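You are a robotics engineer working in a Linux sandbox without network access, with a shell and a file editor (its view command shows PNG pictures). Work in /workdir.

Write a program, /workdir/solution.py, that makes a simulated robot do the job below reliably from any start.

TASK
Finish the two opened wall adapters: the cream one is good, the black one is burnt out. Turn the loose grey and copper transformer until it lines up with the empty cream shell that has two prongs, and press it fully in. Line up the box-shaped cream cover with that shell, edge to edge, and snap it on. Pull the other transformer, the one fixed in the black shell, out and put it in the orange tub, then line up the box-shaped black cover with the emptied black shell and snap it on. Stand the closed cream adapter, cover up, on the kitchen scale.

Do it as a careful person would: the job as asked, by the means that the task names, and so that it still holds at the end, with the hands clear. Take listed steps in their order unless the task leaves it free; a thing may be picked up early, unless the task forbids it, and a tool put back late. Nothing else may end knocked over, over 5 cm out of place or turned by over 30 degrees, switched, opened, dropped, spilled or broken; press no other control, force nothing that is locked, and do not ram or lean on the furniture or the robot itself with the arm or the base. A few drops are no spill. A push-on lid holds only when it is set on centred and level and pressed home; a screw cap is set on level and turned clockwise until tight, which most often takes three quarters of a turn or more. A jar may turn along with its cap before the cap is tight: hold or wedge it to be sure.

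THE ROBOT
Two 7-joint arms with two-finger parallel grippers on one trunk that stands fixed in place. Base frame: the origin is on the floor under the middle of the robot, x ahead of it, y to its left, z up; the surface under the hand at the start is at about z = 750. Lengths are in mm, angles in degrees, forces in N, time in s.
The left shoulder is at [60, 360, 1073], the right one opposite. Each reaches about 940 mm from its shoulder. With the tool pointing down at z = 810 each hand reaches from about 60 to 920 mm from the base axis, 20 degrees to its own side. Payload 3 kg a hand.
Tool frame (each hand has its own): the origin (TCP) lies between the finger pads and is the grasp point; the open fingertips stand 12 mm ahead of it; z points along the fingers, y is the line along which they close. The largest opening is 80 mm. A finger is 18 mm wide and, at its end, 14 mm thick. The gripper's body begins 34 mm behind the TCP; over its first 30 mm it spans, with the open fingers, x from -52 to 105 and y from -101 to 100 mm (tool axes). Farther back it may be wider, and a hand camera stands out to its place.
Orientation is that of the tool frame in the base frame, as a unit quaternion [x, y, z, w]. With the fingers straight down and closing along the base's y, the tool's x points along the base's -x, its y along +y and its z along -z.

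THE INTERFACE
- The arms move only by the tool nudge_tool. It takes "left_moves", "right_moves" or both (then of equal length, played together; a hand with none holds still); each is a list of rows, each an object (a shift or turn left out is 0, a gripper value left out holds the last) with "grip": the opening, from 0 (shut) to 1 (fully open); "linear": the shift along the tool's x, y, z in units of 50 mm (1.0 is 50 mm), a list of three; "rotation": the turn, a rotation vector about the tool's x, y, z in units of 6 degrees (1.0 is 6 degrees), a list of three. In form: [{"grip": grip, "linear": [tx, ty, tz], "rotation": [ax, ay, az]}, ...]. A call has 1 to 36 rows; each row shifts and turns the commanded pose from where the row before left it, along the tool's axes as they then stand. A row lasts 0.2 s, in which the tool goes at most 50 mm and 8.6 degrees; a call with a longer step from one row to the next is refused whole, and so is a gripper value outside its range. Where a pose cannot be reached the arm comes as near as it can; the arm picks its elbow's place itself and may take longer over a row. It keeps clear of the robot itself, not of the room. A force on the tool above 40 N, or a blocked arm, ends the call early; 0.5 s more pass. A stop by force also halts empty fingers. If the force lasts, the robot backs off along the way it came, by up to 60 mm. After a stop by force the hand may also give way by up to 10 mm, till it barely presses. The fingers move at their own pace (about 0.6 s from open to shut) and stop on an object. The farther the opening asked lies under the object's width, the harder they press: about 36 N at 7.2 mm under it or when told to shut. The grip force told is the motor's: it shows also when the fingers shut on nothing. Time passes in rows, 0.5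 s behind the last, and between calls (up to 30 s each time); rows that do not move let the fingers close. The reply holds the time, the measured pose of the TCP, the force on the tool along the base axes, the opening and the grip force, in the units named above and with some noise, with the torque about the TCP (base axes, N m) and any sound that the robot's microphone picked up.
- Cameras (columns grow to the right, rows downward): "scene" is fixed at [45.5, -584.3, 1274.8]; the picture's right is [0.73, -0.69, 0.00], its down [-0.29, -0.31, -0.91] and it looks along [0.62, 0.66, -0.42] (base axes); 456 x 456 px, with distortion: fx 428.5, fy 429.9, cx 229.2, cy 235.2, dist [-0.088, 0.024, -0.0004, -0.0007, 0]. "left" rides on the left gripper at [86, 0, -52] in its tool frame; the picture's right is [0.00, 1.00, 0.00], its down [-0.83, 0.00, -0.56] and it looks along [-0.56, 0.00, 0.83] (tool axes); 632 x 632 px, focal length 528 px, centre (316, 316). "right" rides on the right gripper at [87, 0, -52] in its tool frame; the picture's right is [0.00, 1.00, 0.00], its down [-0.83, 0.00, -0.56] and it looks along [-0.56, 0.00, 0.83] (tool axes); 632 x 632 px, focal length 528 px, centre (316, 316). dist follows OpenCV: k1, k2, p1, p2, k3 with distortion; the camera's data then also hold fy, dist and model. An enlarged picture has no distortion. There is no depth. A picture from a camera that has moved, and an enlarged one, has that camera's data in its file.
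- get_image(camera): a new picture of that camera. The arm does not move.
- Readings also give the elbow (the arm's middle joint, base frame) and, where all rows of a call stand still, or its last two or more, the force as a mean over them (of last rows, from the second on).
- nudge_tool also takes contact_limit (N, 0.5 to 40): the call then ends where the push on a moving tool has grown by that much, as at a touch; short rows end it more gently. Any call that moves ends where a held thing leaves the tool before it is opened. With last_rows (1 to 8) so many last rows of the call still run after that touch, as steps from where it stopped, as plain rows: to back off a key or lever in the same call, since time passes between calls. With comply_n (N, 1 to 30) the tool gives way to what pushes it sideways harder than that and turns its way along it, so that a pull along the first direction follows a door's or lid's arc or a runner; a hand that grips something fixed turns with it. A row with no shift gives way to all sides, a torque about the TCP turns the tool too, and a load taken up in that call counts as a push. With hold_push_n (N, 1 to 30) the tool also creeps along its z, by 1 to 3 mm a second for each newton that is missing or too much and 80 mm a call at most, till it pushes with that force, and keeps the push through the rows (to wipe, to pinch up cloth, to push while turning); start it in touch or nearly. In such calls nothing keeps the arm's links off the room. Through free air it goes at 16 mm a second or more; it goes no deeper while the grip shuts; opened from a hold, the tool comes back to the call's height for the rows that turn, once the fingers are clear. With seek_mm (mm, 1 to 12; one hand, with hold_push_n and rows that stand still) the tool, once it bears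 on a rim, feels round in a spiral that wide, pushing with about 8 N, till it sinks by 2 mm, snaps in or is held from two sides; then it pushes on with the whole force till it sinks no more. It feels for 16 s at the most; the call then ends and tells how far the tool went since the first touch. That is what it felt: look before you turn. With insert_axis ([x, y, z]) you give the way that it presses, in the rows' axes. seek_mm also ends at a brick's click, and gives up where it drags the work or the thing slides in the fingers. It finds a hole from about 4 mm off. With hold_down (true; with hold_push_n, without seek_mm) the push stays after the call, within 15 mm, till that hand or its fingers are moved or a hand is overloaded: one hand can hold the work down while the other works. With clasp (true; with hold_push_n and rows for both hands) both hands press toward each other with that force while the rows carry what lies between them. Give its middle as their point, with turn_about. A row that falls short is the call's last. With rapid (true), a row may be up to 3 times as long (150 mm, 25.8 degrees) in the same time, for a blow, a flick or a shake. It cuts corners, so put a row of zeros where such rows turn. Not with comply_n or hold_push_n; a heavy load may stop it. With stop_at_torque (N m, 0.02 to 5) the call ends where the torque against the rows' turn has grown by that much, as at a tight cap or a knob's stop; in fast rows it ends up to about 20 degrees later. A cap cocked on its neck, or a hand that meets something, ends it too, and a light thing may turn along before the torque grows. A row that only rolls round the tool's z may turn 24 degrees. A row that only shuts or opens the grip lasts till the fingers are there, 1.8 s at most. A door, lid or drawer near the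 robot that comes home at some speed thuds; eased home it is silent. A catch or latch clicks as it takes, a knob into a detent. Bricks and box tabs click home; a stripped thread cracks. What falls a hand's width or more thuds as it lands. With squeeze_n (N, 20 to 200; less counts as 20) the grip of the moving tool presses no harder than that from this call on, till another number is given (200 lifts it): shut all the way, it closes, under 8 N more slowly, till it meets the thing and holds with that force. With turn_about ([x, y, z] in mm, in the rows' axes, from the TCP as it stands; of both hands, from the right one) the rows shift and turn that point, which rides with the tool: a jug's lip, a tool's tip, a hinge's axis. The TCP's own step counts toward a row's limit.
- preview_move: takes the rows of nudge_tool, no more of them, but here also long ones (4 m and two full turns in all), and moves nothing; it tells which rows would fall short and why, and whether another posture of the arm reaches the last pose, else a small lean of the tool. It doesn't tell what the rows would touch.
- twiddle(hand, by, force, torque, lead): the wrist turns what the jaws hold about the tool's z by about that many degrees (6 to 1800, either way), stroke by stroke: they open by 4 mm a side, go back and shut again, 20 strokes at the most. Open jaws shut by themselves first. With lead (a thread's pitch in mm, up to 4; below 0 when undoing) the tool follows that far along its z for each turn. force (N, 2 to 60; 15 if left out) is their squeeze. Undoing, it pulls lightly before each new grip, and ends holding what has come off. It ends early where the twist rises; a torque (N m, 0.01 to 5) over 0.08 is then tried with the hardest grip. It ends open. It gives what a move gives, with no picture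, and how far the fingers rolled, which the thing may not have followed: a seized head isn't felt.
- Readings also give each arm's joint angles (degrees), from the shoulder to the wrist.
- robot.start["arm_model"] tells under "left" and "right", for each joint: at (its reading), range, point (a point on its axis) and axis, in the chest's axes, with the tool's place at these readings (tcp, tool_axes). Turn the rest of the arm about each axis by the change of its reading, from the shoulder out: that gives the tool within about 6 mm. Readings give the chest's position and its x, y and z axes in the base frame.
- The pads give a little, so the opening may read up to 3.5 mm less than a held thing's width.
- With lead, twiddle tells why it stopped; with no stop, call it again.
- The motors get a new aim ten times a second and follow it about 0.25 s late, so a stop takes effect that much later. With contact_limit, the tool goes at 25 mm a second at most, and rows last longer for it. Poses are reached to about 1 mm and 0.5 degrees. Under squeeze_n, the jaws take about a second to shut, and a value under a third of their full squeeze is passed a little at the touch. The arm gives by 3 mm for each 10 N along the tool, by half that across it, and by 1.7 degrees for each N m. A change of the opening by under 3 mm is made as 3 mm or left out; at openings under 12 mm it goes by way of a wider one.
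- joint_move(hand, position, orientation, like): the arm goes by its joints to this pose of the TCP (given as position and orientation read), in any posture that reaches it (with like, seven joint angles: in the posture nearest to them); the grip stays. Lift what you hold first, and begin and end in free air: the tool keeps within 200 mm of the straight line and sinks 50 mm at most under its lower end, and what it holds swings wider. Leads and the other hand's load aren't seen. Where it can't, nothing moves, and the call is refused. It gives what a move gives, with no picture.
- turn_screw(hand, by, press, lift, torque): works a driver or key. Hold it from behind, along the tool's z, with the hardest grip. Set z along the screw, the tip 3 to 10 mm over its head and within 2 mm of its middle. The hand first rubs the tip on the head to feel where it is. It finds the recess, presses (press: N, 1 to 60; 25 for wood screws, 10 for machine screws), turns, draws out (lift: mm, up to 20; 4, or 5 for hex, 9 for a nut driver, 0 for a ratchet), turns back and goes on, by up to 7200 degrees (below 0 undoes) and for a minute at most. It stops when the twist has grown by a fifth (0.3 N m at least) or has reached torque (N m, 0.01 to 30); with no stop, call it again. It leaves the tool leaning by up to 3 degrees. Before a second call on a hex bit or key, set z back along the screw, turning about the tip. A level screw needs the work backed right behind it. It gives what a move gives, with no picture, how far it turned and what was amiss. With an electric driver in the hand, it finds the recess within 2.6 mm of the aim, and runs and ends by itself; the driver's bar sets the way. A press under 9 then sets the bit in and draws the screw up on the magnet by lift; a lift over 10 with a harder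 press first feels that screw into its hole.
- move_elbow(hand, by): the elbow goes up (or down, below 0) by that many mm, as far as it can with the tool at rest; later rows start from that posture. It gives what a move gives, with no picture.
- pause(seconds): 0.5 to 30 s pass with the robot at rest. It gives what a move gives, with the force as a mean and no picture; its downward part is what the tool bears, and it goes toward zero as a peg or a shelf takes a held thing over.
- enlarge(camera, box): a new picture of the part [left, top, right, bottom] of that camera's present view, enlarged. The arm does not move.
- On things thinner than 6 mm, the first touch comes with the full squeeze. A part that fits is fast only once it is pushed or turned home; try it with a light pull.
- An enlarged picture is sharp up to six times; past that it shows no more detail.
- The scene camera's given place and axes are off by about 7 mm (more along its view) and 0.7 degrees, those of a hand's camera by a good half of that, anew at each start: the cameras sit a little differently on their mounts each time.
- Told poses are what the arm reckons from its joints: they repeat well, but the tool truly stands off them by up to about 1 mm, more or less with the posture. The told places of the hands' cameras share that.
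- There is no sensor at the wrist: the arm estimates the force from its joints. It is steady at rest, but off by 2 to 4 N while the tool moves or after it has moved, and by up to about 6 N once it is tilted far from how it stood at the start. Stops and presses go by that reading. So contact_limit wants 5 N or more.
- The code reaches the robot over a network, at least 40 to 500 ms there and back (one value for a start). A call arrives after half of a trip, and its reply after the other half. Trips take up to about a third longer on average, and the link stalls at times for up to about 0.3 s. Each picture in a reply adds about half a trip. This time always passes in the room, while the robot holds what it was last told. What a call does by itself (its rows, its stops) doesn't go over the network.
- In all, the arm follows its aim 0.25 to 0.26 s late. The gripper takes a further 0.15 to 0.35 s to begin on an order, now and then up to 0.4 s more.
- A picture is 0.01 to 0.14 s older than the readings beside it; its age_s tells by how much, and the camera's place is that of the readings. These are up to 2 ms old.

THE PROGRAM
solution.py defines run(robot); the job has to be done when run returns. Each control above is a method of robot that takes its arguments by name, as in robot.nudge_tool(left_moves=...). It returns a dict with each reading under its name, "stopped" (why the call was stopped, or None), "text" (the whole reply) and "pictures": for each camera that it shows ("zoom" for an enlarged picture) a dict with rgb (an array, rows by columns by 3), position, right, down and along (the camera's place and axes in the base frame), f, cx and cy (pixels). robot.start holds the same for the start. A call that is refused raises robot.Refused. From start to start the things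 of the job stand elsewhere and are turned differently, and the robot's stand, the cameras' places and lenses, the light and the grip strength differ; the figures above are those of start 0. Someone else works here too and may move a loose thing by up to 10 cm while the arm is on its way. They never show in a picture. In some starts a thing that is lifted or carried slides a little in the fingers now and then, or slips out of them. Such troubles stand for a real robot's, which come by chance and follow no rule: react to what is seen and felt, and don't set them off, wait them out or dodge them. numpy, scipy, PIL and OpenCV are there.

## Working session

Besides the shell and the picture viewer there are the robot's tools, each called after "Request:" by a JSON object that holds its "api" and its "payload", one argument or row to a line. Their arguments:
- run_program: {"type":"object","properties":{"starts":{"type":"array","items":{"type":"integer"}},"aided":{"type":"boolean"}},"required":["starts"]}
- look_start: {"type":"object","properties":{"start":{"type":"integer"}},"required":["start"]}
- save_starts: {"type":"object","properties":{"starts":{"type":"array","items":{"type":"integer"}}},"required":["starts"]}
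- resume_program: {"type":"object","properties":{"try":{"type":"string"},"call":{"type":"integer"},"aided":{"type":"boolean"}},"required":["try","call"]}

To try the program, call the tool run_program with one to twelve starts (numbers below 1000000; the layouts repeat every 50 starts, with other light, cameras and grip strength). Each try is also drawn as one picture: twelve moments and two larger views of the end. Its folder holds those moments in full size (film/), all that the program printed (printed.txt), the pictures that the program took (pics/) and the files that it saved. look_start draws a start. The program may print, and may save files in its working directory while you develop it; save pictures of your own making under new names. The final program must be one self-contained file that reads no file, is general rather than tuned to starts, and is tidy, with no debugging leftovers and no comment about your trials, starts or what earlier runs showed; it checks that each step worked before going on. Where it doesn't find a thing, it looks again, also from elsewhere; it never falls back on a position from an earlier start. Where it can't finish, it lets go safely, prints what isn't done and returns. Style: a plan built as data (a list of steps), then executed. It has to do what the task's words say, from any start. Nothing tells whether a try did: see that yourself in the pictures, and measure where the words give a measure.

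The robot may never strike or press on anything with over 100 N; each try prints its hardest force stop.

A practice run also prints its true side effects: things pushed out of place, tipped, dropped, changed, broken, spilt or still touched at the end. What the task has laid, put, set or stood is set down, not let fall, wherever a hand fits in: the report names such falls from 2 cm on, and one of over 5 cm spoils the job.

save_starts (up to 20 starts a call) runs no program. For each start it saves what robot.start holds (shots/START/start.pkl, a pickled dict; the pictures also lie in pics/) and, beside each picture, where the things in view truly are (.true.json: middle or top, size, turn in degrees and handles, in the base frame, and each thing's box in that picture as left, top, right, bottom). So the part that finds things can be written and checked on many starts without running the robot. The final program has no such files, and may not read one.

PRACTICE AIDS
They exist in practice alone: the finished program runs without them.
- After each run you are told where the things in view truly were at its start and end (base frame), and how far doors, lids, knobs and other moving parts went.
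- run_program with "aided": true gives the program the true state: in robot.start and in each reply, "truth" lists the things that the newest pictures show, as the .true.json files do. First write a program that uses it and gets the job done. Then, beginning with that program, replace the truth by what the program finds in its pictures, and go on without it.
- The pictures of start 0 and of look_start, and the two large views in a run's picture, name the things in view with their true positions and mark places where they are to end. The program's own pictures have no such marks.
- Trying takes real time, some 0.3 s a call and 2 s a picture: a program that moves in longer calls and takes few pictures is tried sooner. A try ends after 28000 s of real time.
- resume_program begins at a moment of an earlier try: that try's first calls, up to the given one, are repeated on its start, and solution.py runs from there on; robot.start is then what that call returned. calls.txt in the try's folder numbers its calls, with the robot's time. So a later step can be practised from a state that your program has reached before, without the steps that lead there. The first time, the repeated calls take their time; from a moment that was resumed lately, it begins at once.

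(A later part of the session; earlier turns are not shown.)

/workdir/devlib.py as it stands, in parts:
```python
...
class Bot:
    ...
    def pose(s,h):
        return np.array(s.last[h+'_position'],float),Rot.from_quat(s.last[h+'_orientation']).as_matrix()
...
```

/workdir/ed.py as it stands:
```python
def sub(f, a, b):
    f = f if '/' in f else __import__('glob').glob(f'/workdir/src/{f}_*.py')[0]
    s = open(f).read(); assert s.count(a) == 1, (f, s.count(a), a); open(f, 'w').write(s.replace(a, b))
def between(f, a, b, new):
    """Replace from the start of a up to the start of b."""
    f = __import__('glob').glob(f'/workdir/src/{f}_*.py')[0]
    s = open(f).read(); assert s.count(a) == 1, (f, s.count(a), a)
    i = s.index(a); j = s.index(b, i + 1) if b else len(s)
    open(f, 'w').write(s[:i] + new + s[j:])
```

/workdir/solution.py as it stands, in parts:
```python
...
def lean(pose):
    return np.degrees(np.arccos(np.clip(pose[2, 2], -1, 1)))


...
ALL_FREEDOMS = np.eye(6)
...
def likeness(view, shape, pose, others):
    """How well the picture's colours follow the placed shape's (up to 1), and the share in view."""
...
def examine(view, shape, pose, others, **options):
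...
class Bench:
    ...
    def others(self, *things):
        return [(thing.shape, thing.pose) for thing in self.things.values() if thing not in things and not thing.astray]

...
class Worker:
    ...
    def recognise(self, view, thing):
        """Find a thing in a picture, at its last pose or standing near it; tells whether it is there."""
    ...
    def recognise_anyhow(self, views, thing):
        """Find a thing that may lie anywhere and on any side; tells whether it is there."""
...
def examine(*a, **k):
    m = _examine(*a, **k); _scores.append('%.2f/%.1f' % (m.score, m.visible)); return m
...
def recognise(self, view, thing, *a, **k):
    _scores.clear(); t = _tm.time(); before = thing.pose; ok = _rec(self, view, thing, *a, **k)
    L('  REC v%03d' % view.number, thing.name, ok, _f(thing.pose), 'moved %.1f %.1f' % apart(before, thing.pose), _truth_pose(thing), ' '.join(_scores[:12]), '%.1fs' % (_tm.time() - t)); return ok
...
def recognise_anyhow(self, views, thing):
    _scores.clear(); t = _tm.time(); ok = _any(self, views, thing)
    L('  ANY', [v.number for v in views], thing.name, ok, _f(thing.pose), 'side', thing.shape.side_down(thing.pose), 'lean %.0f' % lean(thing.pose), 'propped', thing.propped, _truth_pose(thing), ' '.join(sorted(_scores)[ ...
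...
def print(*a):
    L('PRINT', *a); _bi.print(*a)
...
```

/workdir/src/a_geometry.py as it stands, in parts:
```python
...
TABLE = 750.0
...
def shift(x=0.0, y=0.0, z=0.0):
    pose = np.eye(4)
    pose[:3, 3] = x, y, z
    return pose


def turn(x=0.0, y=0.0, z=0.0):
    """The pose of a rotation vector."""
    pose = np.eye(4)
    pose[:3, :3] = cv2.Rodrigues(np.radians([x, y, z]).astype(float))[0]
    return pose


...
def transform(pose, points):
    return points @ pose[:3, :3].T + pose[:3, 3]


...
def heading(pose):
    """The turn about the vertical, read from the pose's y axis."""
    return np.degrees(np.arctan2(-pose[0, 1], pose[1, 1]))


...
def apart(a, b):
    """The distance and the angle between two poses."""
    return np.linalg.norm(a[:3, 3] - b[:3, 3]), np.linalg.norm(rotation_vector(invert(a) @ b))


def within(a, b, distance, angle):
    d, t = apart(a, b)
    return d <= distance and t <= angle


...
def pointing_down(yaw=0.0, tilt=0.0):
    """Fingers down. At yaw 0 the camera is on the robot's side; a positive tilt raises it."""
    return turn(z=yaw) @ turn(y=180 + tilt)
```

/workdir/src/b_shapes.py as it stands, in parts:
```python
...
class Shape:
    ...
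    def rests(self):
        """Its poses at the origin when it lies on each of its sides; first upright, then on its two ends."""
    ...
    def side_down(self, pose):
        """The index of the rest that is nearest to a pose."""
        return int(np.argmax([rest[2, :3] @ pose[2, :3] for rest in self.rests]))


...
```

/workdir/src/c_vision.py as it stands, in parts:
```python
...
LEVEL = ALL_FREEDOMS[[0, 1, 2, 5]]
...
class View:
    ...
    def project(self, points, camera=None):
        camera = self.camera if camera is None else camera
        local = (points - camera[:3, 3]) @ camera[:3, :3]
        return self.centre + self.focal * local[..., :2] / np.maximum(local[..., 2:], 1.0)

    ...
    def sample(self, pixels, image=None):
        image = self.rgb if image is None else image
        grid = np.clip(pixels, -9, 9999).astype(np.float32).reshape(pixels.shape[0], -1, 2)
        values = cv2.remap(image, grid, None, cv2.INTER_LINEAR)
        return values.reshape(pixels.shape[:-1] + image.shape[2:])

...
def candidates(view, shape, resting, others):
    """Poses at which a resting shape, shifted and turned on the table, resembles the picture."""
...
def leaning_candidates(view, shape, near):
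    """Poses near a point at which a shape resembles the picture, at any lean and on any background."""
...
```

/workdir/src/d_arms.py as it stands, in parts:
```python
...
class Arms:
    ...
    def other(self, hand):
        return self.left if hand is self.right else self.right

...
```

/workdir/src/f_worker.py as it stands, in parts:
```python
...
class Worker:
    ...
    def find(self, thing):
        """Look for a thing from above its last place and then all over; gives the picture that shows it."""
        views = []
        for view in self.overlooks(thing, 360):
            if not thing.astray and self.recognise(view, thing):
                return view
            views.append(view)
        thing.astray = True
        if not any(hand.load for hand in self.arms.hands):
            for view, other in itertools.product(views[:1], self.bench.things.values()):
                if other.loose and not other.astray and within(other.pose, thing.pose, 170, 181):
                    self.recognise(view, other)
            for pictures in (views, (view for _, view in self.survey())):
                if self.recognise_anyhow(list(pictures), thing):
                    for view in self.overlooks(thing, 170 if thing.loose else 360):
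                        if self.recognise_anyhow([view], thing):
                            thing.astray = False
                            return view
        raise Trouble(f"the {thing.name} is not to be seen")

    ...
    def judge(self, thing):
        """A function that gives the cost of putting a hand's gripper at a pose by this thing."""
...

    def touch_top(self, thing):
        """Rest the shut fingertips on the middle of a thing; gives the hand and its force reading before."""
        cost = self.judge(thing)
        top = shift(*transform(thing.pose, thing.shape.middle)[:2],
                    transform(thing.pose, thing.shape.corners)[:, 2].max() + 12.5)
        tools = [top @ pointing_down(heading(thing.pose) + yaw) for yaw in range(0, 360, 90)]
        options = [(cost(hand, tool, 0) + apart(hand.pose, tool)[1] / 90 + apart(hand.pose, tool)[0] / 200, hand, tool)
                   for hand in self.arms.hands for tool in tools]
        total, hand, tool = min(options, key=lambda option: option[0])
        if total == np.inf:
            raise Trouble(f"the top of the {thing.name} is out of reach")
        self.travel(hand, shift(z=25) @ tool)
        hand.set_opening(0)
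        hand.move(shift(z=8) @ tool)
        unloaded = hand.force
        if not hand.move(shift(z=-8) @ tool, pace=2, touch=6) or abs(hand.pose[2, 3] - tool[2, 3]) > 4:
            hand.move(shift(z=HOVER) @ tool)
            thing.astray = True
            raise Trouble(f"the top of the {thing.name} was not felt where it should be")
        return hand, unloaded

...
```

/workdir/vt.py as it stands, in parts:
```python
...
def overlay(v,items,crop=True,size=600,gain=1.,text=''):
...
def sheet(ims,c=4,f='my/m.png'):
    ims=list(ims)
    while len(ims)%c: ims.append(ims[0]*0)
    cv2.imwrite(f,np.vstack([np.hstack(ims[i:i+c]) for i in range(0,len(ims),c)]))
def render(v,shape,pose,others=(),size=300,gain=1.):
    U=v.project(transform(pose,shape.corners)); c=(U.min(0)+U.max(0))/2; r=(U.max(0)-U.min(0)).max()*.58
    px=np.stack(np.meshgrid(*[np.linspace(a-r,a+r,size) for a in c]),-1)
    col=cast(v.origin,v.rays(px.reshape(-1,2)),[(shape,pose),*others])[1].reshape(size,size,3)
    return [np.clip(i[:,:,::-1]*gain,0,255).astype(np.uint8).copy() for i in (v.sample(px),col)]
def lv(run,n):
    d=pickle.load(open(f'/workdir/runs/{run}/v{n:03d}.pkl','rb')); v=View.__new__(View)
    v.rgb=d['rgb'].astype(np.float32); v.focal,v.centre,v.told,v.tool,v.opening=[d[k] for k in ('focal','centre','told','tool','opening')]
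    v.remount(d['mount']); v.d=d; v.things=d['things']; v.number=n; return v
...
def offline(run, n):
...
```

View /workdir/my/m.png

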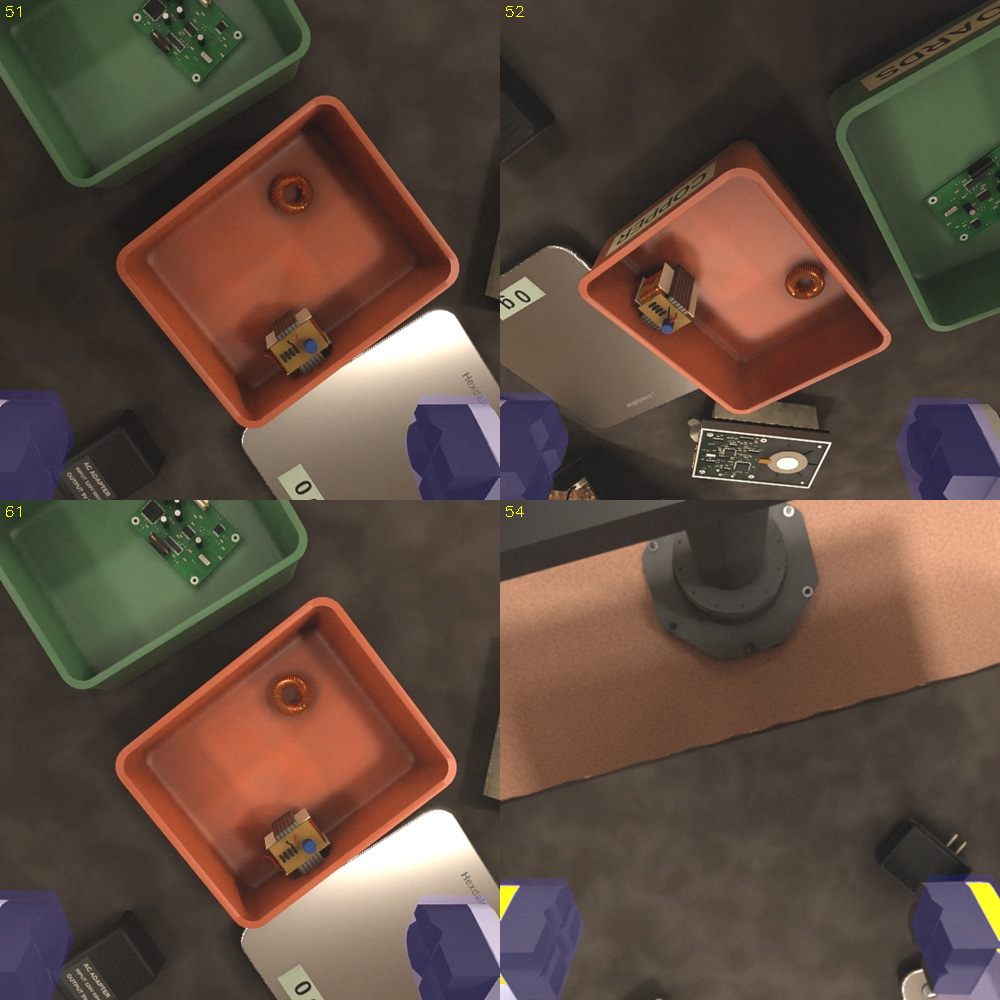

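```bash
cd /workdir; python - <<'EOF'
from ed import *
between('f', '    def touch_top', '        total, hand, tool = min', '''    def touch_top(self, thing):
        """Rest the shut fingers on the middle of a thing; gives the hand and its force reading before.

        They lean a little, so that one tip bears alone and does not rattle against the other.
        """
        cost = self.judge(thing)
        top = shift(*transform(thing.pose, thing.shape.middle)[:2],
                    transform(thing.pose, thing.shape.corners)[:, 2].max() + 0.7)
        tools = [top @ pointing_down(heading(thing.pose) + yaw) @ turn(x=7) @ shift(z=-12) for yaw in range(0, 360, 90)]
        options = [(cost(hand, tool, 0) + apart(hand.pose, tool)[1] / 90 + apart(hand.pose, tool)[0] / 200, hand, tool)
                   for hand in self.arms.hands for tool in tools]
''')
sub('f', "if other.loose and not other.astray and within(other.pose, thing.pose, 170, 181):", "if not other.astray and within(other.pose, thing.pose, 170, 181):")
EOF
./build.sh; sed -n 44,72p vt.py; cat src/c_vision.py | sed -n 1,400p
```

```text
1854 solution.py
def lv(run,n):
    d=pickle.load(open(f'/workdir/runs/{run}/v{n:03d}.pkl','rb')); v=View.__new__(View)
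    v.rgb=d['rgb'].astype(np.float32); v.focal,v.centre,v.told,v.tool,v.opening=[d[k] for k in ('focal','centre','told','tool','opening')]
    v.remount(d['mount']); v.d=d; v.things=d['things']; v.number=n; return v
def oth(v,*names): return [(new_thing(n).shape,p) for n,p in v.things.items() if n not in names]
def show(run,items,c=4,size=480,gain=1.4):
    ims=[]
    for n,name in items:
        v=lv(run,n)
        if name is None: ims.append(overlay(v,[],False,size,gain,str(n))); continue
        name=v.d['load'] if name=='L' else name
        ims.append(overlay(v,[(new_thing(name).shape,v.things[name],oth(v,name))],False,size,gain,f'{n} {name}'))
    sheet(ims,c)

def tt(run,ns,r=80):
    for n in ns:
        v=lv(run,n); c=v.tool[:2,3]
        print(n,v.tool[:3,3].round(1),[(x['name'][-7:],x.get('centre',x.get('top')),x['yaw'],x.get('tilt')) for x in v.d['truth'] if 'adapter' in x['name'] and np.hypot(*np.subtract(x.get('centre',x.get('top'))[:2],c))<r])
def offline(run, n):
    folder = f'/workdir/runs/{run}'
    d = pickle.load(open(f'{folder}/v{n:03d}.pkl', 'rb'))
    class R: start = pickle.load(open('/workdir/shots/0/start.pkl', 'rb'))
    w = Worker(R())
    for k, p in d['things'].items(): w.bench.add(k, p)
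    w.bench.clutter = pickle.load(open(f'{folder}/clutter.pkl', 'rb'))
    first = pickle.load(open(f'{folder}/v023.pkl', 'rb'))['things']
    w.bench.work_area = cv2.convexHull(np.array([p[:2, 3] for k, p in first.items() if k not in ('tub', 'scale')], np.float32))
    return w
def benchmap(w):
# --------------------------------------------------------------------------------------- vision

# A freedom of a pose is a shift and a turn in the base's axes.
ALL_FREEDOMS = np.eye(6)
ON_TABLE = ALL_FREEDOMS[[0, 1, 5]]
LEVEL = ALL_FREEDOMS[[0, 1, 2, 5]]
TUMBLES = [turn(x, y) for x in (0, -18, 18) for y in (0, -18, 18)]
HUE = 2.5


def told_camera(picture):
    pose = np.eye(4)
    pose[:3] = np.column_stack([picture[key] for key in ("right", "down", "along", "position")])
    return pose


class View:
    """One picture of a hand camera."""

    def __init__(self, picture, tool, opening, mount):
        self.rgb = np.asarray(picture["rgb"], np.float32)
        self.focal = picture["f"]
        self.centre = np.array([picture["cx"], picture["cy"]]) - 0.5
        self.told, self.tool, self.opening = told_camera(picture), tool, opening
        self.remount(mount)

    def remount(self, mount):
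        """Apply the correction of the camera's told place, and mark what the fingers hide."""
        self.camera = self.told @ mount
        self.origin = self.camera[:3, 3]
        self.open_view = np.ones(self.rgb.shape[:2], np.float32)
        for ranges in gripper_boxes(self.opening)[:6]:
            corners = transform(self.tool, np.array(list(itertools.product(*ranges)), float))
            cv2.fillConvexPoly(self.open_view, cv2.convexHull(self.project(corners).astype(np.int32)), 0)

    def project(self, points, camera=None):
        camera = self.camera if camera is None else camera
        local = (points - camera[:3, 3]) @ camera[:3, :3]
        return self.centre + self.focal * local[..., :2] / np.maximum(local[..., 2:], 1.0)

    def rays(self, pixels):
        """Rays scaled so that a distance along them is the depth in the picture."""
        return np.column_stack([(pixels - self.centre) / self.focal, np.ones(len(pixels))]) @ self.camera[:3, :3].T

    def depth(self, points):
        return (points - self.origin) @ self.camera[:3, 2]

    def sample(self, pixels, image=None):
        image = self.rgb if image is None else image
        grid = np.clip(pixels, -9, 9999).astype(np.float32).reshape(pixels.shape[0], -1, 2)
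        values = cv2.remap(image, grid, None, cv2.INTER_LINEAR)
        return values.reshape(pixels.shape[:-1] + image.shape[2:])

    def sees(self, pixels):
        return self.sample(pixels, self.open_view) > 0.99

    def draw(self, pixels, shape, pose, others):
        """What some pixels should show of a placed shape and its surroundings.

        Gives their depth and colour, which of them lie on the shape, and which show a background that
        cannot be foretold: a shiny thing, or the room beyond the table.
        """
        rays = self.rays(pixels.reshape(-1, 2))
        depth, colour, owner = cast(self.origin, rays, [(shape, pose), *others])
        shiny = [index for index, (other, _) in enumerate(others, 1) if other.shiny]
        unknown = np.isin(owner, shiny) | ((owner < 0) & (rays[:, 2] > -0.25))
        colour[unknown] = MAT
        return [part.reshape(pixels.shape[:-1] + part.shape[1:]) for part in (depth, colour, owner == 0, unknown)]

    def plan_view(self, xs, ys, z, cell, others):
        """The level plane at height z seen from above (rows along y), and where nothing hides it."""
        unhidden = cv2.erode(self.open_view, np.ones((21, 21)))
        for shape, pose in others:
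            corners = transform(pose, shape.corners)
            if self.depth(corners).min() > 20:
                outline = cv2.convexHull(self.project(corners).astype(np.int32))
                cv2.fillConvexPoly(unhidden, outline, 0)
                cv2.polylines(unhidden, [outline], True, 0, 15)
        pixels = self.project(np.stack([*np.meshgrid(xs, ys), np.full((len(ys), len(xs)), z)], -1))
        blur = 0.4 * cell * self.focal / max(self.origin[2] - z, 80)
        return self.sample(pixels, cv2.GaussianBlur(self.rgb, (0, 0), blur)), self.sample(pixels, unhidden) > 0.99

    def covered(self, z, cell):
        """Grid lines over the part of the plane at height z that the picture shows well."""
        rays = self.rays(np.array(list(itertools.product(np.linspace(0, self.rgb.shape[0], 5), repeat=2))))
        drop = self.origin[2] - z
        spots = self.origin[:2] + rays[:, :2] * (drop / np.maximum(-rays[:, 2:], 0.45))
        return [np.arange(a, b, cell) for a, b in zip(spots.min(0), spots.max(0))]


def stepped(pose, freedoms, values):
    return about(pose[:3, 3], twist(values @ freedoms)) @ pose


class Outline:
    """The edges that a placed shape should show, and the picture's contrast across each of them."""

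    def __init__(self, view, shape, pose, others, reach):
        self.view, self.pose = view, pose
        middle, half, first, second = shape.edges.transpose(1, 0, 2)
        toward = transform(invert(pose), view.origin) - middle
        faces = np.stack([(first * toward).sum(1) > 0, (second * toward).sum(1) > 0])
        keep = (faces[0] != faces[1]) | (faces[0] & ((first * second).sum(1) < 0.3))
        middle, half = middle[keep], half[keep]
        points = transform(pose, middle)
        pixels = view.project(points)
        along = view.project(transform(pose, middle + half)) - pixels
        length = np.linalg.norm(along, axis=1) + 1e-6
        across = along[:, ::-1] * [1, -1] / length[:, None]
        probes = np.stack([pixels + 0.7 * across, pixels - 0.7 * across])
        depth, colour, own, unknown = view.draw(probes, shape, pose, others)
        step = colour[0] - colour[1]
        contrast = np.linalg.norm(step, axis=1) / np.linalg.norm(colour.mean(0), axis=1)
        keep = ((depth.min(0) > view.depth(points) - 4) & own.any(0) & (contrast > 0.25)
                & (length > 1) & view.sees(pixels + along) & view.sees(pixels - along))
        self.points, self.pixels, self.across = middle[keep], pixels[keep], across[keep]
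        self.length = 2 * np.linalg.norm(half[keep], axis=1)
        if keep.sum() < 8:
            raise Trouble("too little of the thing is in view")
        self.scale = view.focal / np.median(view.depth(points[keep]))
        span = int(max(reach * self.scale, 3)) + 3
        self.offsets = np.arange(-span, span + 1)
        grid = (self.pixels[:, None, None] + self.offsets[:, None, None] * self.across[:, None, None]
                + np.linspace(-0.8, 0.8, 7)[:, None] * along[keep][:, None, None])
        unit = np.abs(step[keep]) / np.abs(step[keep]).sum(1, keepdims=True)
        profile = np.einsum("nsc,nc->ns", view.sample(grid).mean(2), unit).astype(np.float32)
        slope = np.gradient(cv2.GaussianBlur(profile, (7, 1), 0.9), axis=1)
        slope *= np.sign(np.where(unknown.any(0)[keep, None], slope, step[keep].sum(1, keepdims=True)))
        level = profile[:, span - 3:span + 4].mean(1, keepdims=True) + 10
        self.response = slope / level / (0.25 * contrast[keep][:, None])

    def misfit(self, pose, camera=None):
        """How far across its edge each point moves, in pixels, with another pose or camera."""
        return ((self.view.project(transform(pose, self.points), camera) - self.pixels) * self.across).sum(1)

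    def best_on_grid(self, freedoms, ranges):
        """The pose, out of a grid along three freedoms, whose edges meet the most contrast."""
        moves = np.array([self.misfit(stepped(self.pose, freedoms, step)) for step in np.eye(3)])
        grid = np.array(list(itertools.product(*[np.linspace(-r, r, 15) for r in ranges])))
        width = 2 * int(0.5 * self.scale * ranges[0] / 7) + 1
        support = cv2.dilate(np.tanh(2 * self.response).astype(np.float32), np.ones((1, width)))
        columns = np.clip(np.rint(grid @ moves).astype(int) - self.offsets[0], 0, len(self.offsets) - 1)
        total = support[np.arange(len(self.points)), columns] @ self.length / self.length.sum()
        total -= 0.02 * ((grid / ranges) ** 2).sum(1)
        return stepped(self.pose, freedoms, grid[total.argmax()])

    def peaks(self):
        """Where across each edge the picture has its step, and how far to trust that."""
        inner = self.response[:, 3:-3]
        column = (inner * (1 - 0.3 * (self.offsets[3:-3] / self.offsets[-4]) ** 2)).argmax(1) + 3
        a, b, c = (self.response[np.arange(len(column)), column + k] for k in (-1, 0, 1))
        is_peak = (b >= a) & (b >= c) & (b > 0.1)
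        offset = self.offsets[column] + np.where(is_peak, 0.5 * (a - c) / np.minimum(a - 2 * b + c, -1e-6), 0)
        return offset, is_peak * np.tanh(2 * b) * self.length / self.length.max()

    def refined(self, freedoms):
        """The best fitting pose, and the share of the edges that it finds in the picture."""
        offset, trust = self.peaks()
        moves = np.array([self.misfit(stepped(self.pose, freedoms, 0.1 * s)) * 10 for s in np.eye(len(freedoms))]).T
        step = np.zeros(len(freedoms))
        for softness in (3.0, 2.0, 1.2, 0.8, 0.8):
            weight = trust / (1 + ((moves @ step - offset) / softness) ** 2)
            step = np.linalg.solve(moves.T @ (weight[:, None] * moves) + 0.5 * np.eye(len(step)),
                                   moves.T @ (weight * offset))
        found = (np.abs(moves @ step - offset) < max(1.0, 0.5 * self.scale)) & (trust > 0)
        return stepped(self.pose, freedoms, step), self.length @ found / self.length.sum()


def fit(view, shape, pose, others, coarse=ON_TABLE, fine=ON_TABLE, ranges=(6.0, 6.0, 7.0)):
    """Draw a roughly known pose onto the picture's edges; gives it and the share of edges found."""
    size = np.abs(shape.corners[:, :2]).max()
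    outline = Outline(view, shape, pose, others, ranges[0] + size * np.radians(ranges[2]))
    pose = outline.best_on_grid(coarse, np.array(ranges))
    for reach in (1.6, 1.0, 0.8):
        pose, share = Outline(view, shape, pose, others, reach).refined(fine)
    return pose, share


def tones(rgb):
    """Colours on a logarithmic scale, with their hue brought out."""
    logs = np.log(np.asarray(rgb, np.float32) + 12)
    grey = logs.mean(-1, keepdims=True)
    return grey + HUE * (logs - grey)


def likeness(view, shape, pose, others):
    """How well the picture's colours follow the placed shape's (up to 1), and the share in view."""
    hull = cv2.convexHull(view.project(transform(pose, shape.corners)).astype(np.float32))
    pitch = max(np.sqrt(cv2.contourArea(hull) / 3000), 1.0)
    low, high = hull[:, 0].min(0) - 6 * pitch, hull[:, 0].max(0) + 6 * pitch
    pixels = np.stack(np.meshgrid(*[np.arange(a, b, pitch) for a, b in zip(low, high)]), -1)
    _, drawn, own, unknown = view.draw(pixels, shape, pose, others)
    seen = view.sees(pixels)
    near = (cv2.dilate(own.astype(np.uint8), np.ones((9, 9))) > 0) & seen
    near &= cv2.dilate(unknown.astype(np.uint8), np.ones((3, 3))) == 0
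    if (own & near).sum() < 100:
        return 0.0, 0.0
    shown = view.sample(pixels, cv2.GaussianBlur(view.rgb, (0, 0), 0.4 * pitch))
    a, b = (tones(cv2.GaussianBlur(image.astype(np.float32), (0, 0), 0.7))[near] for image in (drawn, shown))
    a, b = a - a.mean(0), b - b.mean(0)
    gain = np.sqrt((b * b).sum() / (a * a).sum())
    match = (a * b).sum() / np.sqrt((a * a).sum() * (b * b).sum() + 1e-9)
    return match * min(1.0, 1.8 * gain, 2.2 / gain), (own & seen).sum() * pitch ** 2 / cv2.contourArea(hull)


def patterns(shape, pose, cell):
    """A placed shape seen from above, at every tenth degree of turn: the turn, its tones and its silhouette."""
    axis, above = np.arange(-48.5, 49) * cell / 2, np.array([0, 0, 5000.0])
    spots = np.stack([*np.meshgrid(axis, axis), np.full((98, 98), pose[2, 3])], -1)
    _, colour, owner = cast(above, spots.reshape(-1, 3) - above, [(shape, pose)])
    drawn = np.column_stack([colour, owner == 0]).reshape(98, 98, 4).astype(np.float32)
    drawn = cv2.GaussianBlur(cv2.resize(drawn, (49, 49), interpolation=cv2.INTER_AREA), (0, 0), 0.6)
    for yaw in range(0, 360, 10):
        turned = cv2.warpAffine(drawn, cv2.getRotationMatrix2D((24, 24), -yaw, 1), (49, 49),
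                                borderMode=cv2.BORDER_REPLICATE)
        yield yaw, tones(turned[..., :3]), turned[..., 3]


def spread(shown, weights):
    """How much an image varies under a window around each pixel."""
    window = weights / weights.sum()
    variance = cv2.filter2D((shown * shown).sum(2), -1, window) - (cv2.filter2D(shown, -1, window) ** 2).sum(2)
    return np.sqrt((variance + 0.02) * weights.sum())


def correlation(shown, pattern, weights):
    """How an image varies along with a pattern under a window around each pixel."""
    pattern = pattern - np.average(pattern.reshape(-1, 3), 0, weights.ravel()).astype(np.float32)
    pattern = pattern * weights[..., None] / np.sqrt(((pattern ** 2).sum(2) * weights).sum())
    return cv2.matchTemplate(cv2.copyMakeBorder(shown, 24, 24, 24, 24, cv2.BORDER_REFLECT_101), pattern, cv2.TM_CCORR)


def summits(scores, count):
    """The best places in a stack of score maps that lie apart from each other: score, layer, row and column."""
    best, layer = np.max(scores, 0), np.argmax(scores, 0)
    for _ in range(count):
        row, column = np.unravel_index(best.argmax(), best.shape)
        if best[row, column] < 0.25:
            return
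        yield best[row, column], layer[row, column], row, column
        cv2.circle(best, (int(column), int(row)), 14, 0, -1)


def candidates(view, shape, resting, others):
    """Poses at which a resting shape, shifted and turned on the table, resembles the picture."""
    corners = transform(resting, shape.corners)
    top = corners[:, 2].max() - 3
    cell = (np.linalg.norm(corners[:, :2], axis=1).max() + 3) / 24
    xs, ys = view.covered(top, cell)
    shown, seen = view.plan_view(xs, ys, top, cell, others)
    if seen.sum() < 400:
        return []
    shown = tones(np.where(seen[..., None], shown, np.percentile(shown[seen], 35, axis=0)))
    disc = (np.hypot(*np.mgrid[-24:25, -24:25]) <= 24).astype(np.float32)
    scores = np.array([correlation(shown, pattern, disc) for _, pattern, _ in patterns(shape, resting, cell)])
    return [(score, shift(xs[column], ys[row]) @ turn(z=10 * layer) @ resting)
            for score, layer, row, column in summits(scores * seen / spread(shown, disc), 3)]


def leaning_candidates(view, shape, near):
    """Poses near a point at which a shape resembles the picture, at any lean and on any background."""
    cell, height = (np.linalg.norm(shape.corners - shape.middle, axis=1).max() + 3) / 24, TABLE + 35
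    xs, ys = (np.arange(middle - 110, middle + 110, cell) for middle in near)
    shown, seen = view.plan_view(xs, ys, height, cell, [])
    if seen.mean() < 0.3:
        return []
    shown, leads = tones(shown), []
    for up in set(itertools.product((-1, 0, 1), repeat=3)) - {(0, 0, 0)}:
        leaning = (turn(x=180) if up == (0, 0, -1) else levelling(up)) @ shift(*-shape.middle)
        scores = [correlation(shown, pattern, own) * seen / spread(shown, own)
                  for _, pattern, own in patterns(shape, leaning, cell)]
        for score, layer, row, column in summits(scores, 2):
            spot = np.array([xs[column], ys[row], height])
            leads.append((score, shift(*spot) @ levelling(view.origin - spot).T @ turn(z=10 * layer) @ leaning))
    return [pose for _, pose in sorted(leads, key=lambda lead: -lead[0])[:16]]


@dataclass
class Match:
    """A shape's fitted pose, how well it explains the picture (up to 1), and its share in view."""
    view: View
    pose: np.ndarray
    score: float = 0.0
    visible: float = 0.0

    def worth(self):
        return self.score * min(1.0, 0.3 + 0.8 * self.visible)


def examine(view, shape, pose, others, **options):
    try:
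        pose, share = fit(view, shape, pose, others, **options)
    except Trouble:
        return Match(view, pose)
    alike, visible = likeness(view, shape, pose, others)
    return Match(view, pose, 0.5 * (alike + share), visible)


def examine_both_ways(view, shape, pose, others, doubt=0.0, **options):
    """The better match of a pose and of its half turn; the half turn has to win by the doubt."""
    first = examine(view, shape, pose, others, **options)
    second = examine(view, shape, first.pose @ shift(y=2 * shape.pivot) @ turn(z=180), others, **options)
    return second if second.score > first.score + doubt else first


def examine_around(view, shape, pose, others, reach, **options):
    """The best match that lies within some distance of a pose."""
    return max((examine(view, shape, shift(x, y) @ pose, others, ranges=(0.36 * reach, 0.36 * reach, 10), **options)
                for x, y in itertools.product(np.array([-1, 0, 1]) * reach * 2 / 3, repeat=2)), key=Match.worth)


def explore(shape, match, others):
    """Improve a doubtful match by fitting it afresh after leaning it to each side."""
    for _ in range(3):
        start = match
        middle = transform(start.pose, shape.middle)
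        for tumble in TUMBLES:
            if match.score > 0.85:
                return match
            found = examine(match.view, shape, about(middle, tumble) @ start.pose, others,
                            fine=ALL_FREEDOMS, ranges=(6.0, 6.0, 10.0))
            if found.score > match.score + 0.025:
                match = found
        if match is start:
            break
    return match


def search(views, shape, resting, others, masked=True):
    """The likeliest matches of a resting shape anywhere in some pictures, the best one first.

    The height of each match is fitted too. Masked, the other things' places are left out.
    """
    leads = [(worth, view, pose) for view in views
             for worth, pose in candidates(view, shape, resting, others if masked else [])]
    leads.sort(key=lambda lead: -lead[0])
    matches = []
    for _, view, pose in leads[:3 + len(views)]:
        match = examine_both_ways(view, shape, pose, others, fine=LEVEL)
        ray = match.pose[:3, 3] - view.origin
        if 0.45 < match.worth() < 0.8:
            match = max(match, *(examine(view, shape, shift(*share * ray) @ match.pose, others, fine=LEVEL)
                                 for share in (-0.025, 0.025)), key=Match.worth)
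        if masked:
            match.pose = shift(*ray * (resting[2, 3] - match.pose[2, 3]) / ray[2]) @ match.pose
        matches.append(match)
    return sorted(matches, key=Match.worth, reverse=True)


def busyness(view, pose, xs, ys):
    """How much dark fine detail a picture shows on a grid in a pose's plane."""
    grid = np.stack([*np.meshgrid(xs, ys), np.zeros((len(ys), len(xs)))], -1)
    shown = np.log(view.sample(view.project(transform(pose, grid))).mean(2) + 15)
    return cv2.morphologyEx(cv2.GaussianBlur(shown, (0, 0), 0.8), cv2.MORPH_BLACKHAT, np.ones((9, 9))).mean()


def calibrated(views, shape, pose, others):
    """The camera's mount and the thing's pose that best suit several views, and the misfit in pixels."""
    matches = [examine(view, shape, examine_around(view, shape, pose, others, 22, fine=LEVEL).pose, others,
                       fine=ALL_FREEDOMS, ranges=(2, 2, 1)) for view in views]
    outlines = [Outline(match.view, shape, match.pose, others, 1.0) for match in matches if match.score > 0.64]
    if len(outlines) < 4:
        raise Trouble("too few pictures are clear enough to check the camera")
    offsets, trust = (np.concatenate(part) for part in zip(*[outline.peaks() for outline in outlines]))

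    def misfits(values):
        mount, moved = twist(values[:6]), stepped(pose, ON_TABLE, values[6:])
        return np.concatenate([outline.misfit(moved, outline.view.told @ mount) for outline in outlines]) - offsets

    def residuals(values):
        return np.concatenate([np.sqrt(trust) * misfits(values), values[:6] / [4, 4, 4, 0.5, 0.5, 0.5]])

    values = least_squares(residuals, np.zeros(9), loss="soft_l1").x
    values = least_squares(residuals, values, loss="cauchy", f_scale=0.8).x
    return twist(values[:6]), stepped(pose, ON_TABLE, values[6:]), np.median(np.abs(misfits(values))[trust > 0])
```

```bash
cd /workdir; cat > t31.py <<'EOF'
from vt import *
import solution as S, sys, time
S._log=sys.stdout
run='036_start20'
w=offline(run,51); S._S['W']=w
v1,v2=lv(run,51),lv(run,52); S._S['truth']=v1.d['truth']
t=w.bench.things['burnt transformer']; t.astray=True
for o in w.bench.things.values():
    if o is not t and within(o.pose,t.pose,170,181): w.recognise(v1,o)
w.recognise_anyhow([v1,v2],t)
ims=[overlay(v,[(t.shape,t.pose,w.bench.others(t))],True,450,1.3) for v in (v1,v2)]
ims+=[render(v,t.shape,t.pose,w.bench.others(t),450,1.3) for v in (v1,v2)]
sheet(ims,2)
EOF
python t31.py | cut -c1-260; sed -n 20,43p vt.py
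```

```text
def overlay(v,items,crop=True,size=600,gain=1.,text=''):
    k=4; im=cv2.resize(np.clip(v.rgb[:,:,::-1]*gain,0,255).astype(np.uint8),None,fx=k,fy=k,interpolation=cv2.INTER_CUBIC); U=[]
    im[cv2.resize(v.open_view,None,fx=k,fy=k)<.5,0]+=40
    for shape,pose,others in items:
        try: o=Outline(v,shape,pose,others,1.)
        except Trouble: continue
        off,tr=o.peaks(); U.append(o.pixels)
        for p,a,f,t in zip(o.pixels,o.across,off,tr):
            q=(p+.5)*k; d=a[::-1]*[1,-1]*8
            cv2.line(im,tuple((q-d).astype(int)),tuple((q+d).astype(int)),(0,255,0) if t>0 and abs(f)<max(1,.5*o.scale) else (0,0,255),2)
    if crop and U:
        U=np.vstack(U)*k; c=(U.min(0)+U.max(0))/2; r=(U.max(0)-U.min(0)).max()*.62
        im=cv2.getRectSubPix(im,(int(2*r),int(2*r)),(float(c[0]),float(c[1])))
    im=cv2.resize(im,(size,size),interpolation=cv2.INTER_AREA); cv2.putText(im,text,(4,16),0,.5,(0,255,255),1)
    return im
def sheet(ims,c=4,f='my/m.png'):
    ims=list(ims)
    while len(ims)%c: ims.append(ims[0]*0)
    cv2.imwrite(f,np.vstack([np.hstack(ims[i:i+c]) for i in range(0,len(ims),c)]))
def render(v,shape,pose,others=(),size=300,gain=1.):
    U=v.project(transform(pose,shape.corners)); c=(U.min(0)+U.max(0))/2; r=(U.max(0)-U.min(0)).max()*.58
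    px=np.stack(np.meshgrid(*[np.linspace(a-r,a+r,size) for a in c]),-1)
    col=cast(v.origin,v.rays(px.reshape(-1,2)),[(shape,pose),*others])[1].reshape(size,size,3)
    return [np.clip(i[:,:,::-1]*gain,0,255).astype(np.uint8).copy() for i in (v.sample(px),col)]Traceback (most recent call last):
  File "/workdir/t31.py", line 13, in <module>
    sheet(ims,2)
    ~~~~~^^^^^^^
  File "/workdir/vt.py", line 38, in sheet
    cv2.imwrite(f,np.vstack([np.hstack(ims[i:i+c]) for i in range(0,len(ims),c)]))
                  ~~~~~~~~~^^^^^^^^^^^^^^^^^^^^^^^^^^^^^^^^^^^^^^^^^^^^^^^^^^^^^^
    return _nx.concatenate(arrs, 0, dtype=dtype, casting=casting)
           ~~~~~~~~~~~~~~~^^^^^^^^^^^^^^^^^^^^^^^^^^^^^^^^^^^^^^^
ValueError: all the input arrays must have same number of dimensions, but the array at index 0 has 3 dimension(s) and the array at index 1 has 4 dimension(s)
```

View /workdir/my/m.png

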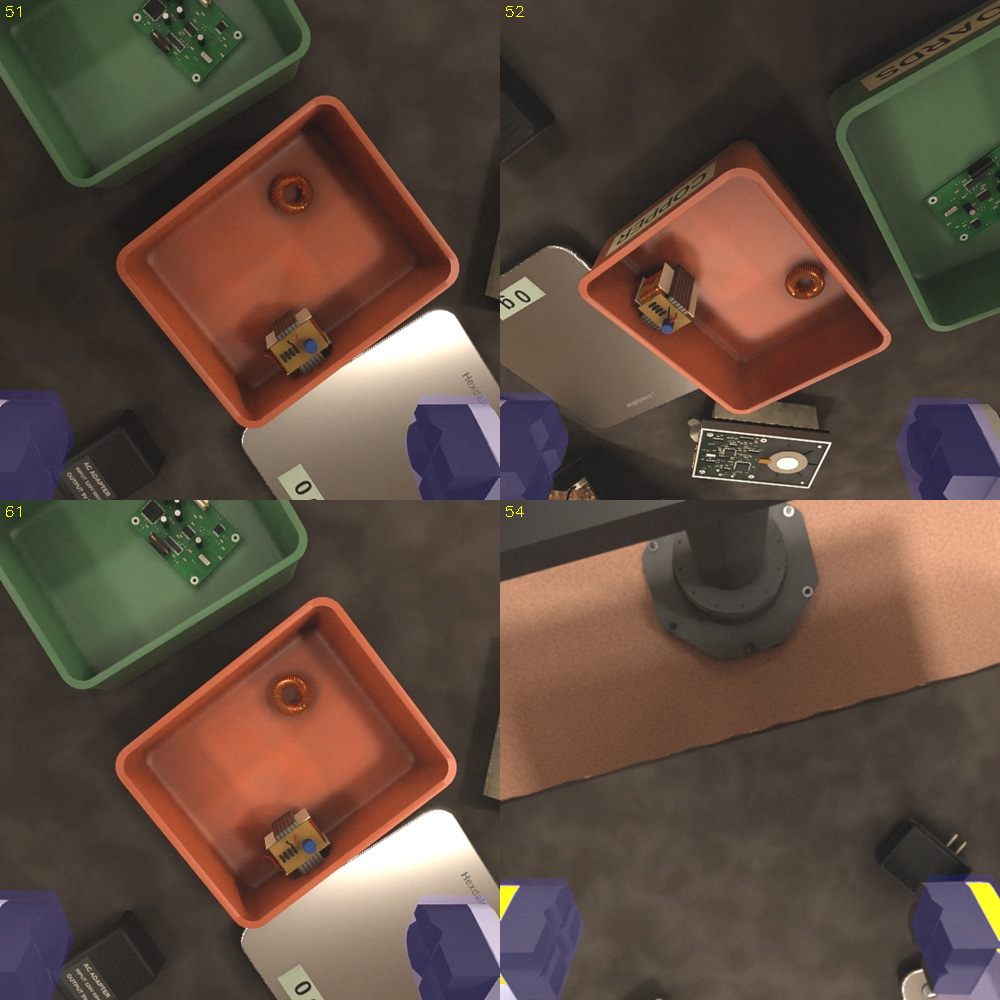

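```bash
cd /workdir; head -3 vt.py; cat > t31.py <<'EOF'
from vt import *
import solution as S, sys, time
S._log=sys.stdout
run='036_start20'
w=offline(run,51); S._S['W']=w
v1,v2=lv(run,51),lv(run,52); S._S['truth']=v1.d['truth']
t=w.bench.things['burnt transformer']; t.astray=True
for o in w.bench.things.values():
    if o is not t and within(o.pose,t.pose,170,181): print(o.name,w.recognise(v1,o),o.pose[:3,3].round(1),heading(o.pose))
t0=time.time();print(w.recognise_anyhow([v1,v2],t),transform(t.pose,t.shape.middle),lean(t.pose),t.propped,time.time()-t0)
ims=[]
for v in (v1,v2):
    print(examine(v,t.shape,t.pose,w.bench.others(t),fine=ALL_FREEDOMS).score, likeness(v,t.shape,t.pose,w.bench.others(t)))
    ims+=[overlay(v,[(t.shape,t.pose,w.bench.others(t))],True,330,1.3)]+render(v,t.shape,t.pose,w.bench.others(t),330,1.3)
sheet(ims,3)
EOF
python t31.py | cut -c1-260
```

```text
# offline helpers
import pickle,glob,time,sys
exec(''.join(open(f).read() for f in sorted(glob.glob('/workdir/src/[a-g]_*.py'))))
tub True [828.7 291.3 750. ] 94.72122338537434
False [807.39709331 310.62752936 828.94172969] 0.1619489259933384 False 37.182328939437866
0.007241235580295324 (np.float32(0.029181018), np.float64(0.8543333333333334))
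0.05775309400550223 (np.float32(0.06870423), np.float64(0.9116666666666666))
```

View /workdir/my/m.png

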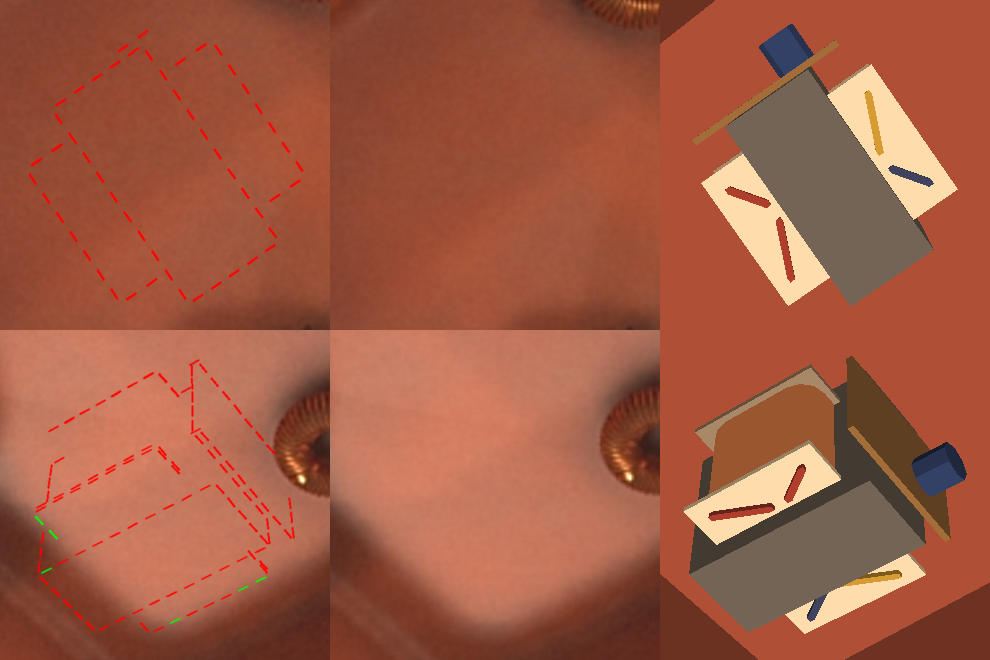

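```bash
cd /workdir; cat > t32.py <<'EOF'
from vt import *
run='036_start20'
w=offline(run,51)
v1,v2=lv(run,51),lv(run,52)
t=w.bench.things['burnt transformer']; t.astray=True
w.recognise(v1,w.bench.things['tub']); O=w.bench.others(t)
ims=[]
for v in (v1,v2):
    ms=[examine(v,t.shape,shift(801+dx,228+dy,754)@turn(z=y)@t.shape.rests[1],O,fine=LEVEL) for y in (5,95,185,275) for dx in (-5,5) for dy in (-5,5)]
    m=max(ms,key=lambda m:m.score)
    print(m.score,m.visible,likeness(v,t.shape,m.pose,O),transform(m.pose,t.shape.middle).round(1),lean(m.pose))
    ims+=[overlay(v,[(t.shape,m.pose,O)],True,330,1.3)]+render(v,t.shape,m.pose,O,330,1.3)
    for s,p in candidates(v,t.shape,shift(z=TABLE)@t.shape.rests[1],[]): print('  cand',round(float(s),2),transform(p,t.shape.middle).round())
    print('  lean',[ (transform(p,t.shape.middle)[:2].round().tolist(),t.shape.side_down(p)) for p in leaning_candidates(v,t.shape,t.pose[:2,3])])
sheet(ims,3)
EOF
python t32.py | cut -c1-460
```

```text
0.7134257110208468 0.8959999999999998 (np.float32(0.7233651), np.float64(0.8959999999999998)) [802.4 230.1 777.8] 90.0
  cand 0.43 [733. 349. 773.]
  cand 0.38 [733. 322. 773.]
  cand 0.38 [739. 259. 773.]
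  lean [([714.0, 364.0], 0), ([717.0, 369.0], 2), ([714.0, 366.0], 2), ([714.0, 364.0], 5), ([722.0, 369.0], 3), ([723.0, 369.0], 2), ([697.0, 351.0], 2), ([717.0, 303.0], 2), ([733.0, 378.0], 0), ([733.0, 378.0], 2), ([722.0, 238.0], 2), ([917.0, 275.0], 5), ([707.0, 348.0], 5), ([917.0, 275.0], 0), ([733.0, 378.0], 5), ([720.0, 369.0], 5)]
0.6972301618514241 0.9253333333333332 (np.float32(0.6524197), np.float64(0.9253333333333332)) [801.1 229.3 777.8] 90.0
  cand 0.43 [980. 254. 773.]
  cand 0.41 [974. -50. 773.]
  cand 0.41 [1050.  203.  773.]
  lean [([725.0, 369.0], 2), ([725.0, 369.0], 3), ([726.0, 227.0], 2), ([726.0, 227.0], 3), ([739.0, 204.0], 3), ([725.0, 236.0], 0), ([848.0, 372.0], 4), ([715.0, 235.0], 5), ([720.0, 364.0], 3), ([849.0, 372.0], 3), ([699.0, 201.0], 5), ([738.0, 209.0], 2), ([909.0, 385.0], 0), ([725.0, 243.0], 5), ([723.0, 367.0], 3), ([697.0, 201.0], 0)]
```

View /workdir/my/m.png

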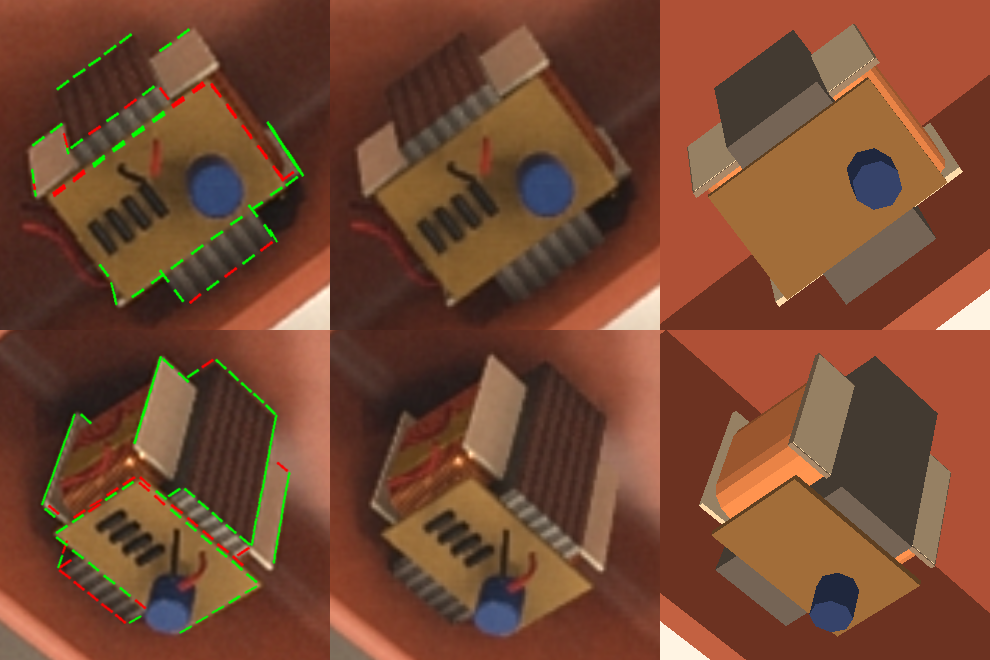

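```bash
cd /workdir; cat > t33.py <<'EOF'
from vt import *
run='036_start20'
w=offline(run,51)
t=w.bench.things['burnt transformer']; t.astray=True
w.recognise(lv(run,51),w.bench.things['tub']); O=w.bench.others(t)
ims=[]
for n in (51,52,61):
    v=lv(run,n)
    m=max([examine(v,t.shape,shift(801+dx,228+dy,754)@turn(z=y)@t.shape.rests[1],O,fine=LEVEL) for y in (5,95,185,275) for dx in (-5,5) for dy in (-5,5)],key=lambda m:m.score)
    xs=np.arange(-25,25,.125); zs=np.arange(-2,42,.125)
    X,Z=np.meshgrid(xs,zs); P=np.stack([X,np.full_like(X,24.8),Z],-1)
    im=v.sample(v.project(transform(m.pose,P)))
    print(im[int((10+2)*8),int((-10+25)*8)],im[int((27+2)*8),int((0+25)*8)],im[int((35+2)*8),int((0+25)*8)])
    im=np.clip(im[:,:,::-1]*1.3,0,255).astype(np.uint8).copy()
    for x in range(-20,21,10): cv2.line(im,((x+25)*8,0),((x+25)*8,12),(0,255,255),1); cv2.putText(im,str(x),((x+25)*8,22),0,.4,(0,255,255))
    for z in range(0,41,10): cv2.line(im,(0,(z+2)*8),(12,(z+2)*8),(0,255,255),1); cv2.putText(im,str(z),(14,(z+2)*8),0,.4,(0,255,255))
    ims.append(im)
sheet(ims,3)
EOF
python t33.py
```

```text
[103.1875    73.72266   36.722656] [94.3125  67.0625  35.15625] [48.86328 41.33203 34.33203]
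[118.94238   86.072266  48.192383] [110.09375  80.0625   46.03125] [49.59961 39.30078 32.64453]
[127.890625  91.5       46.390625] [116.12793  82.72168  43.     ] [69.19336 59.19336 51.63086]
```

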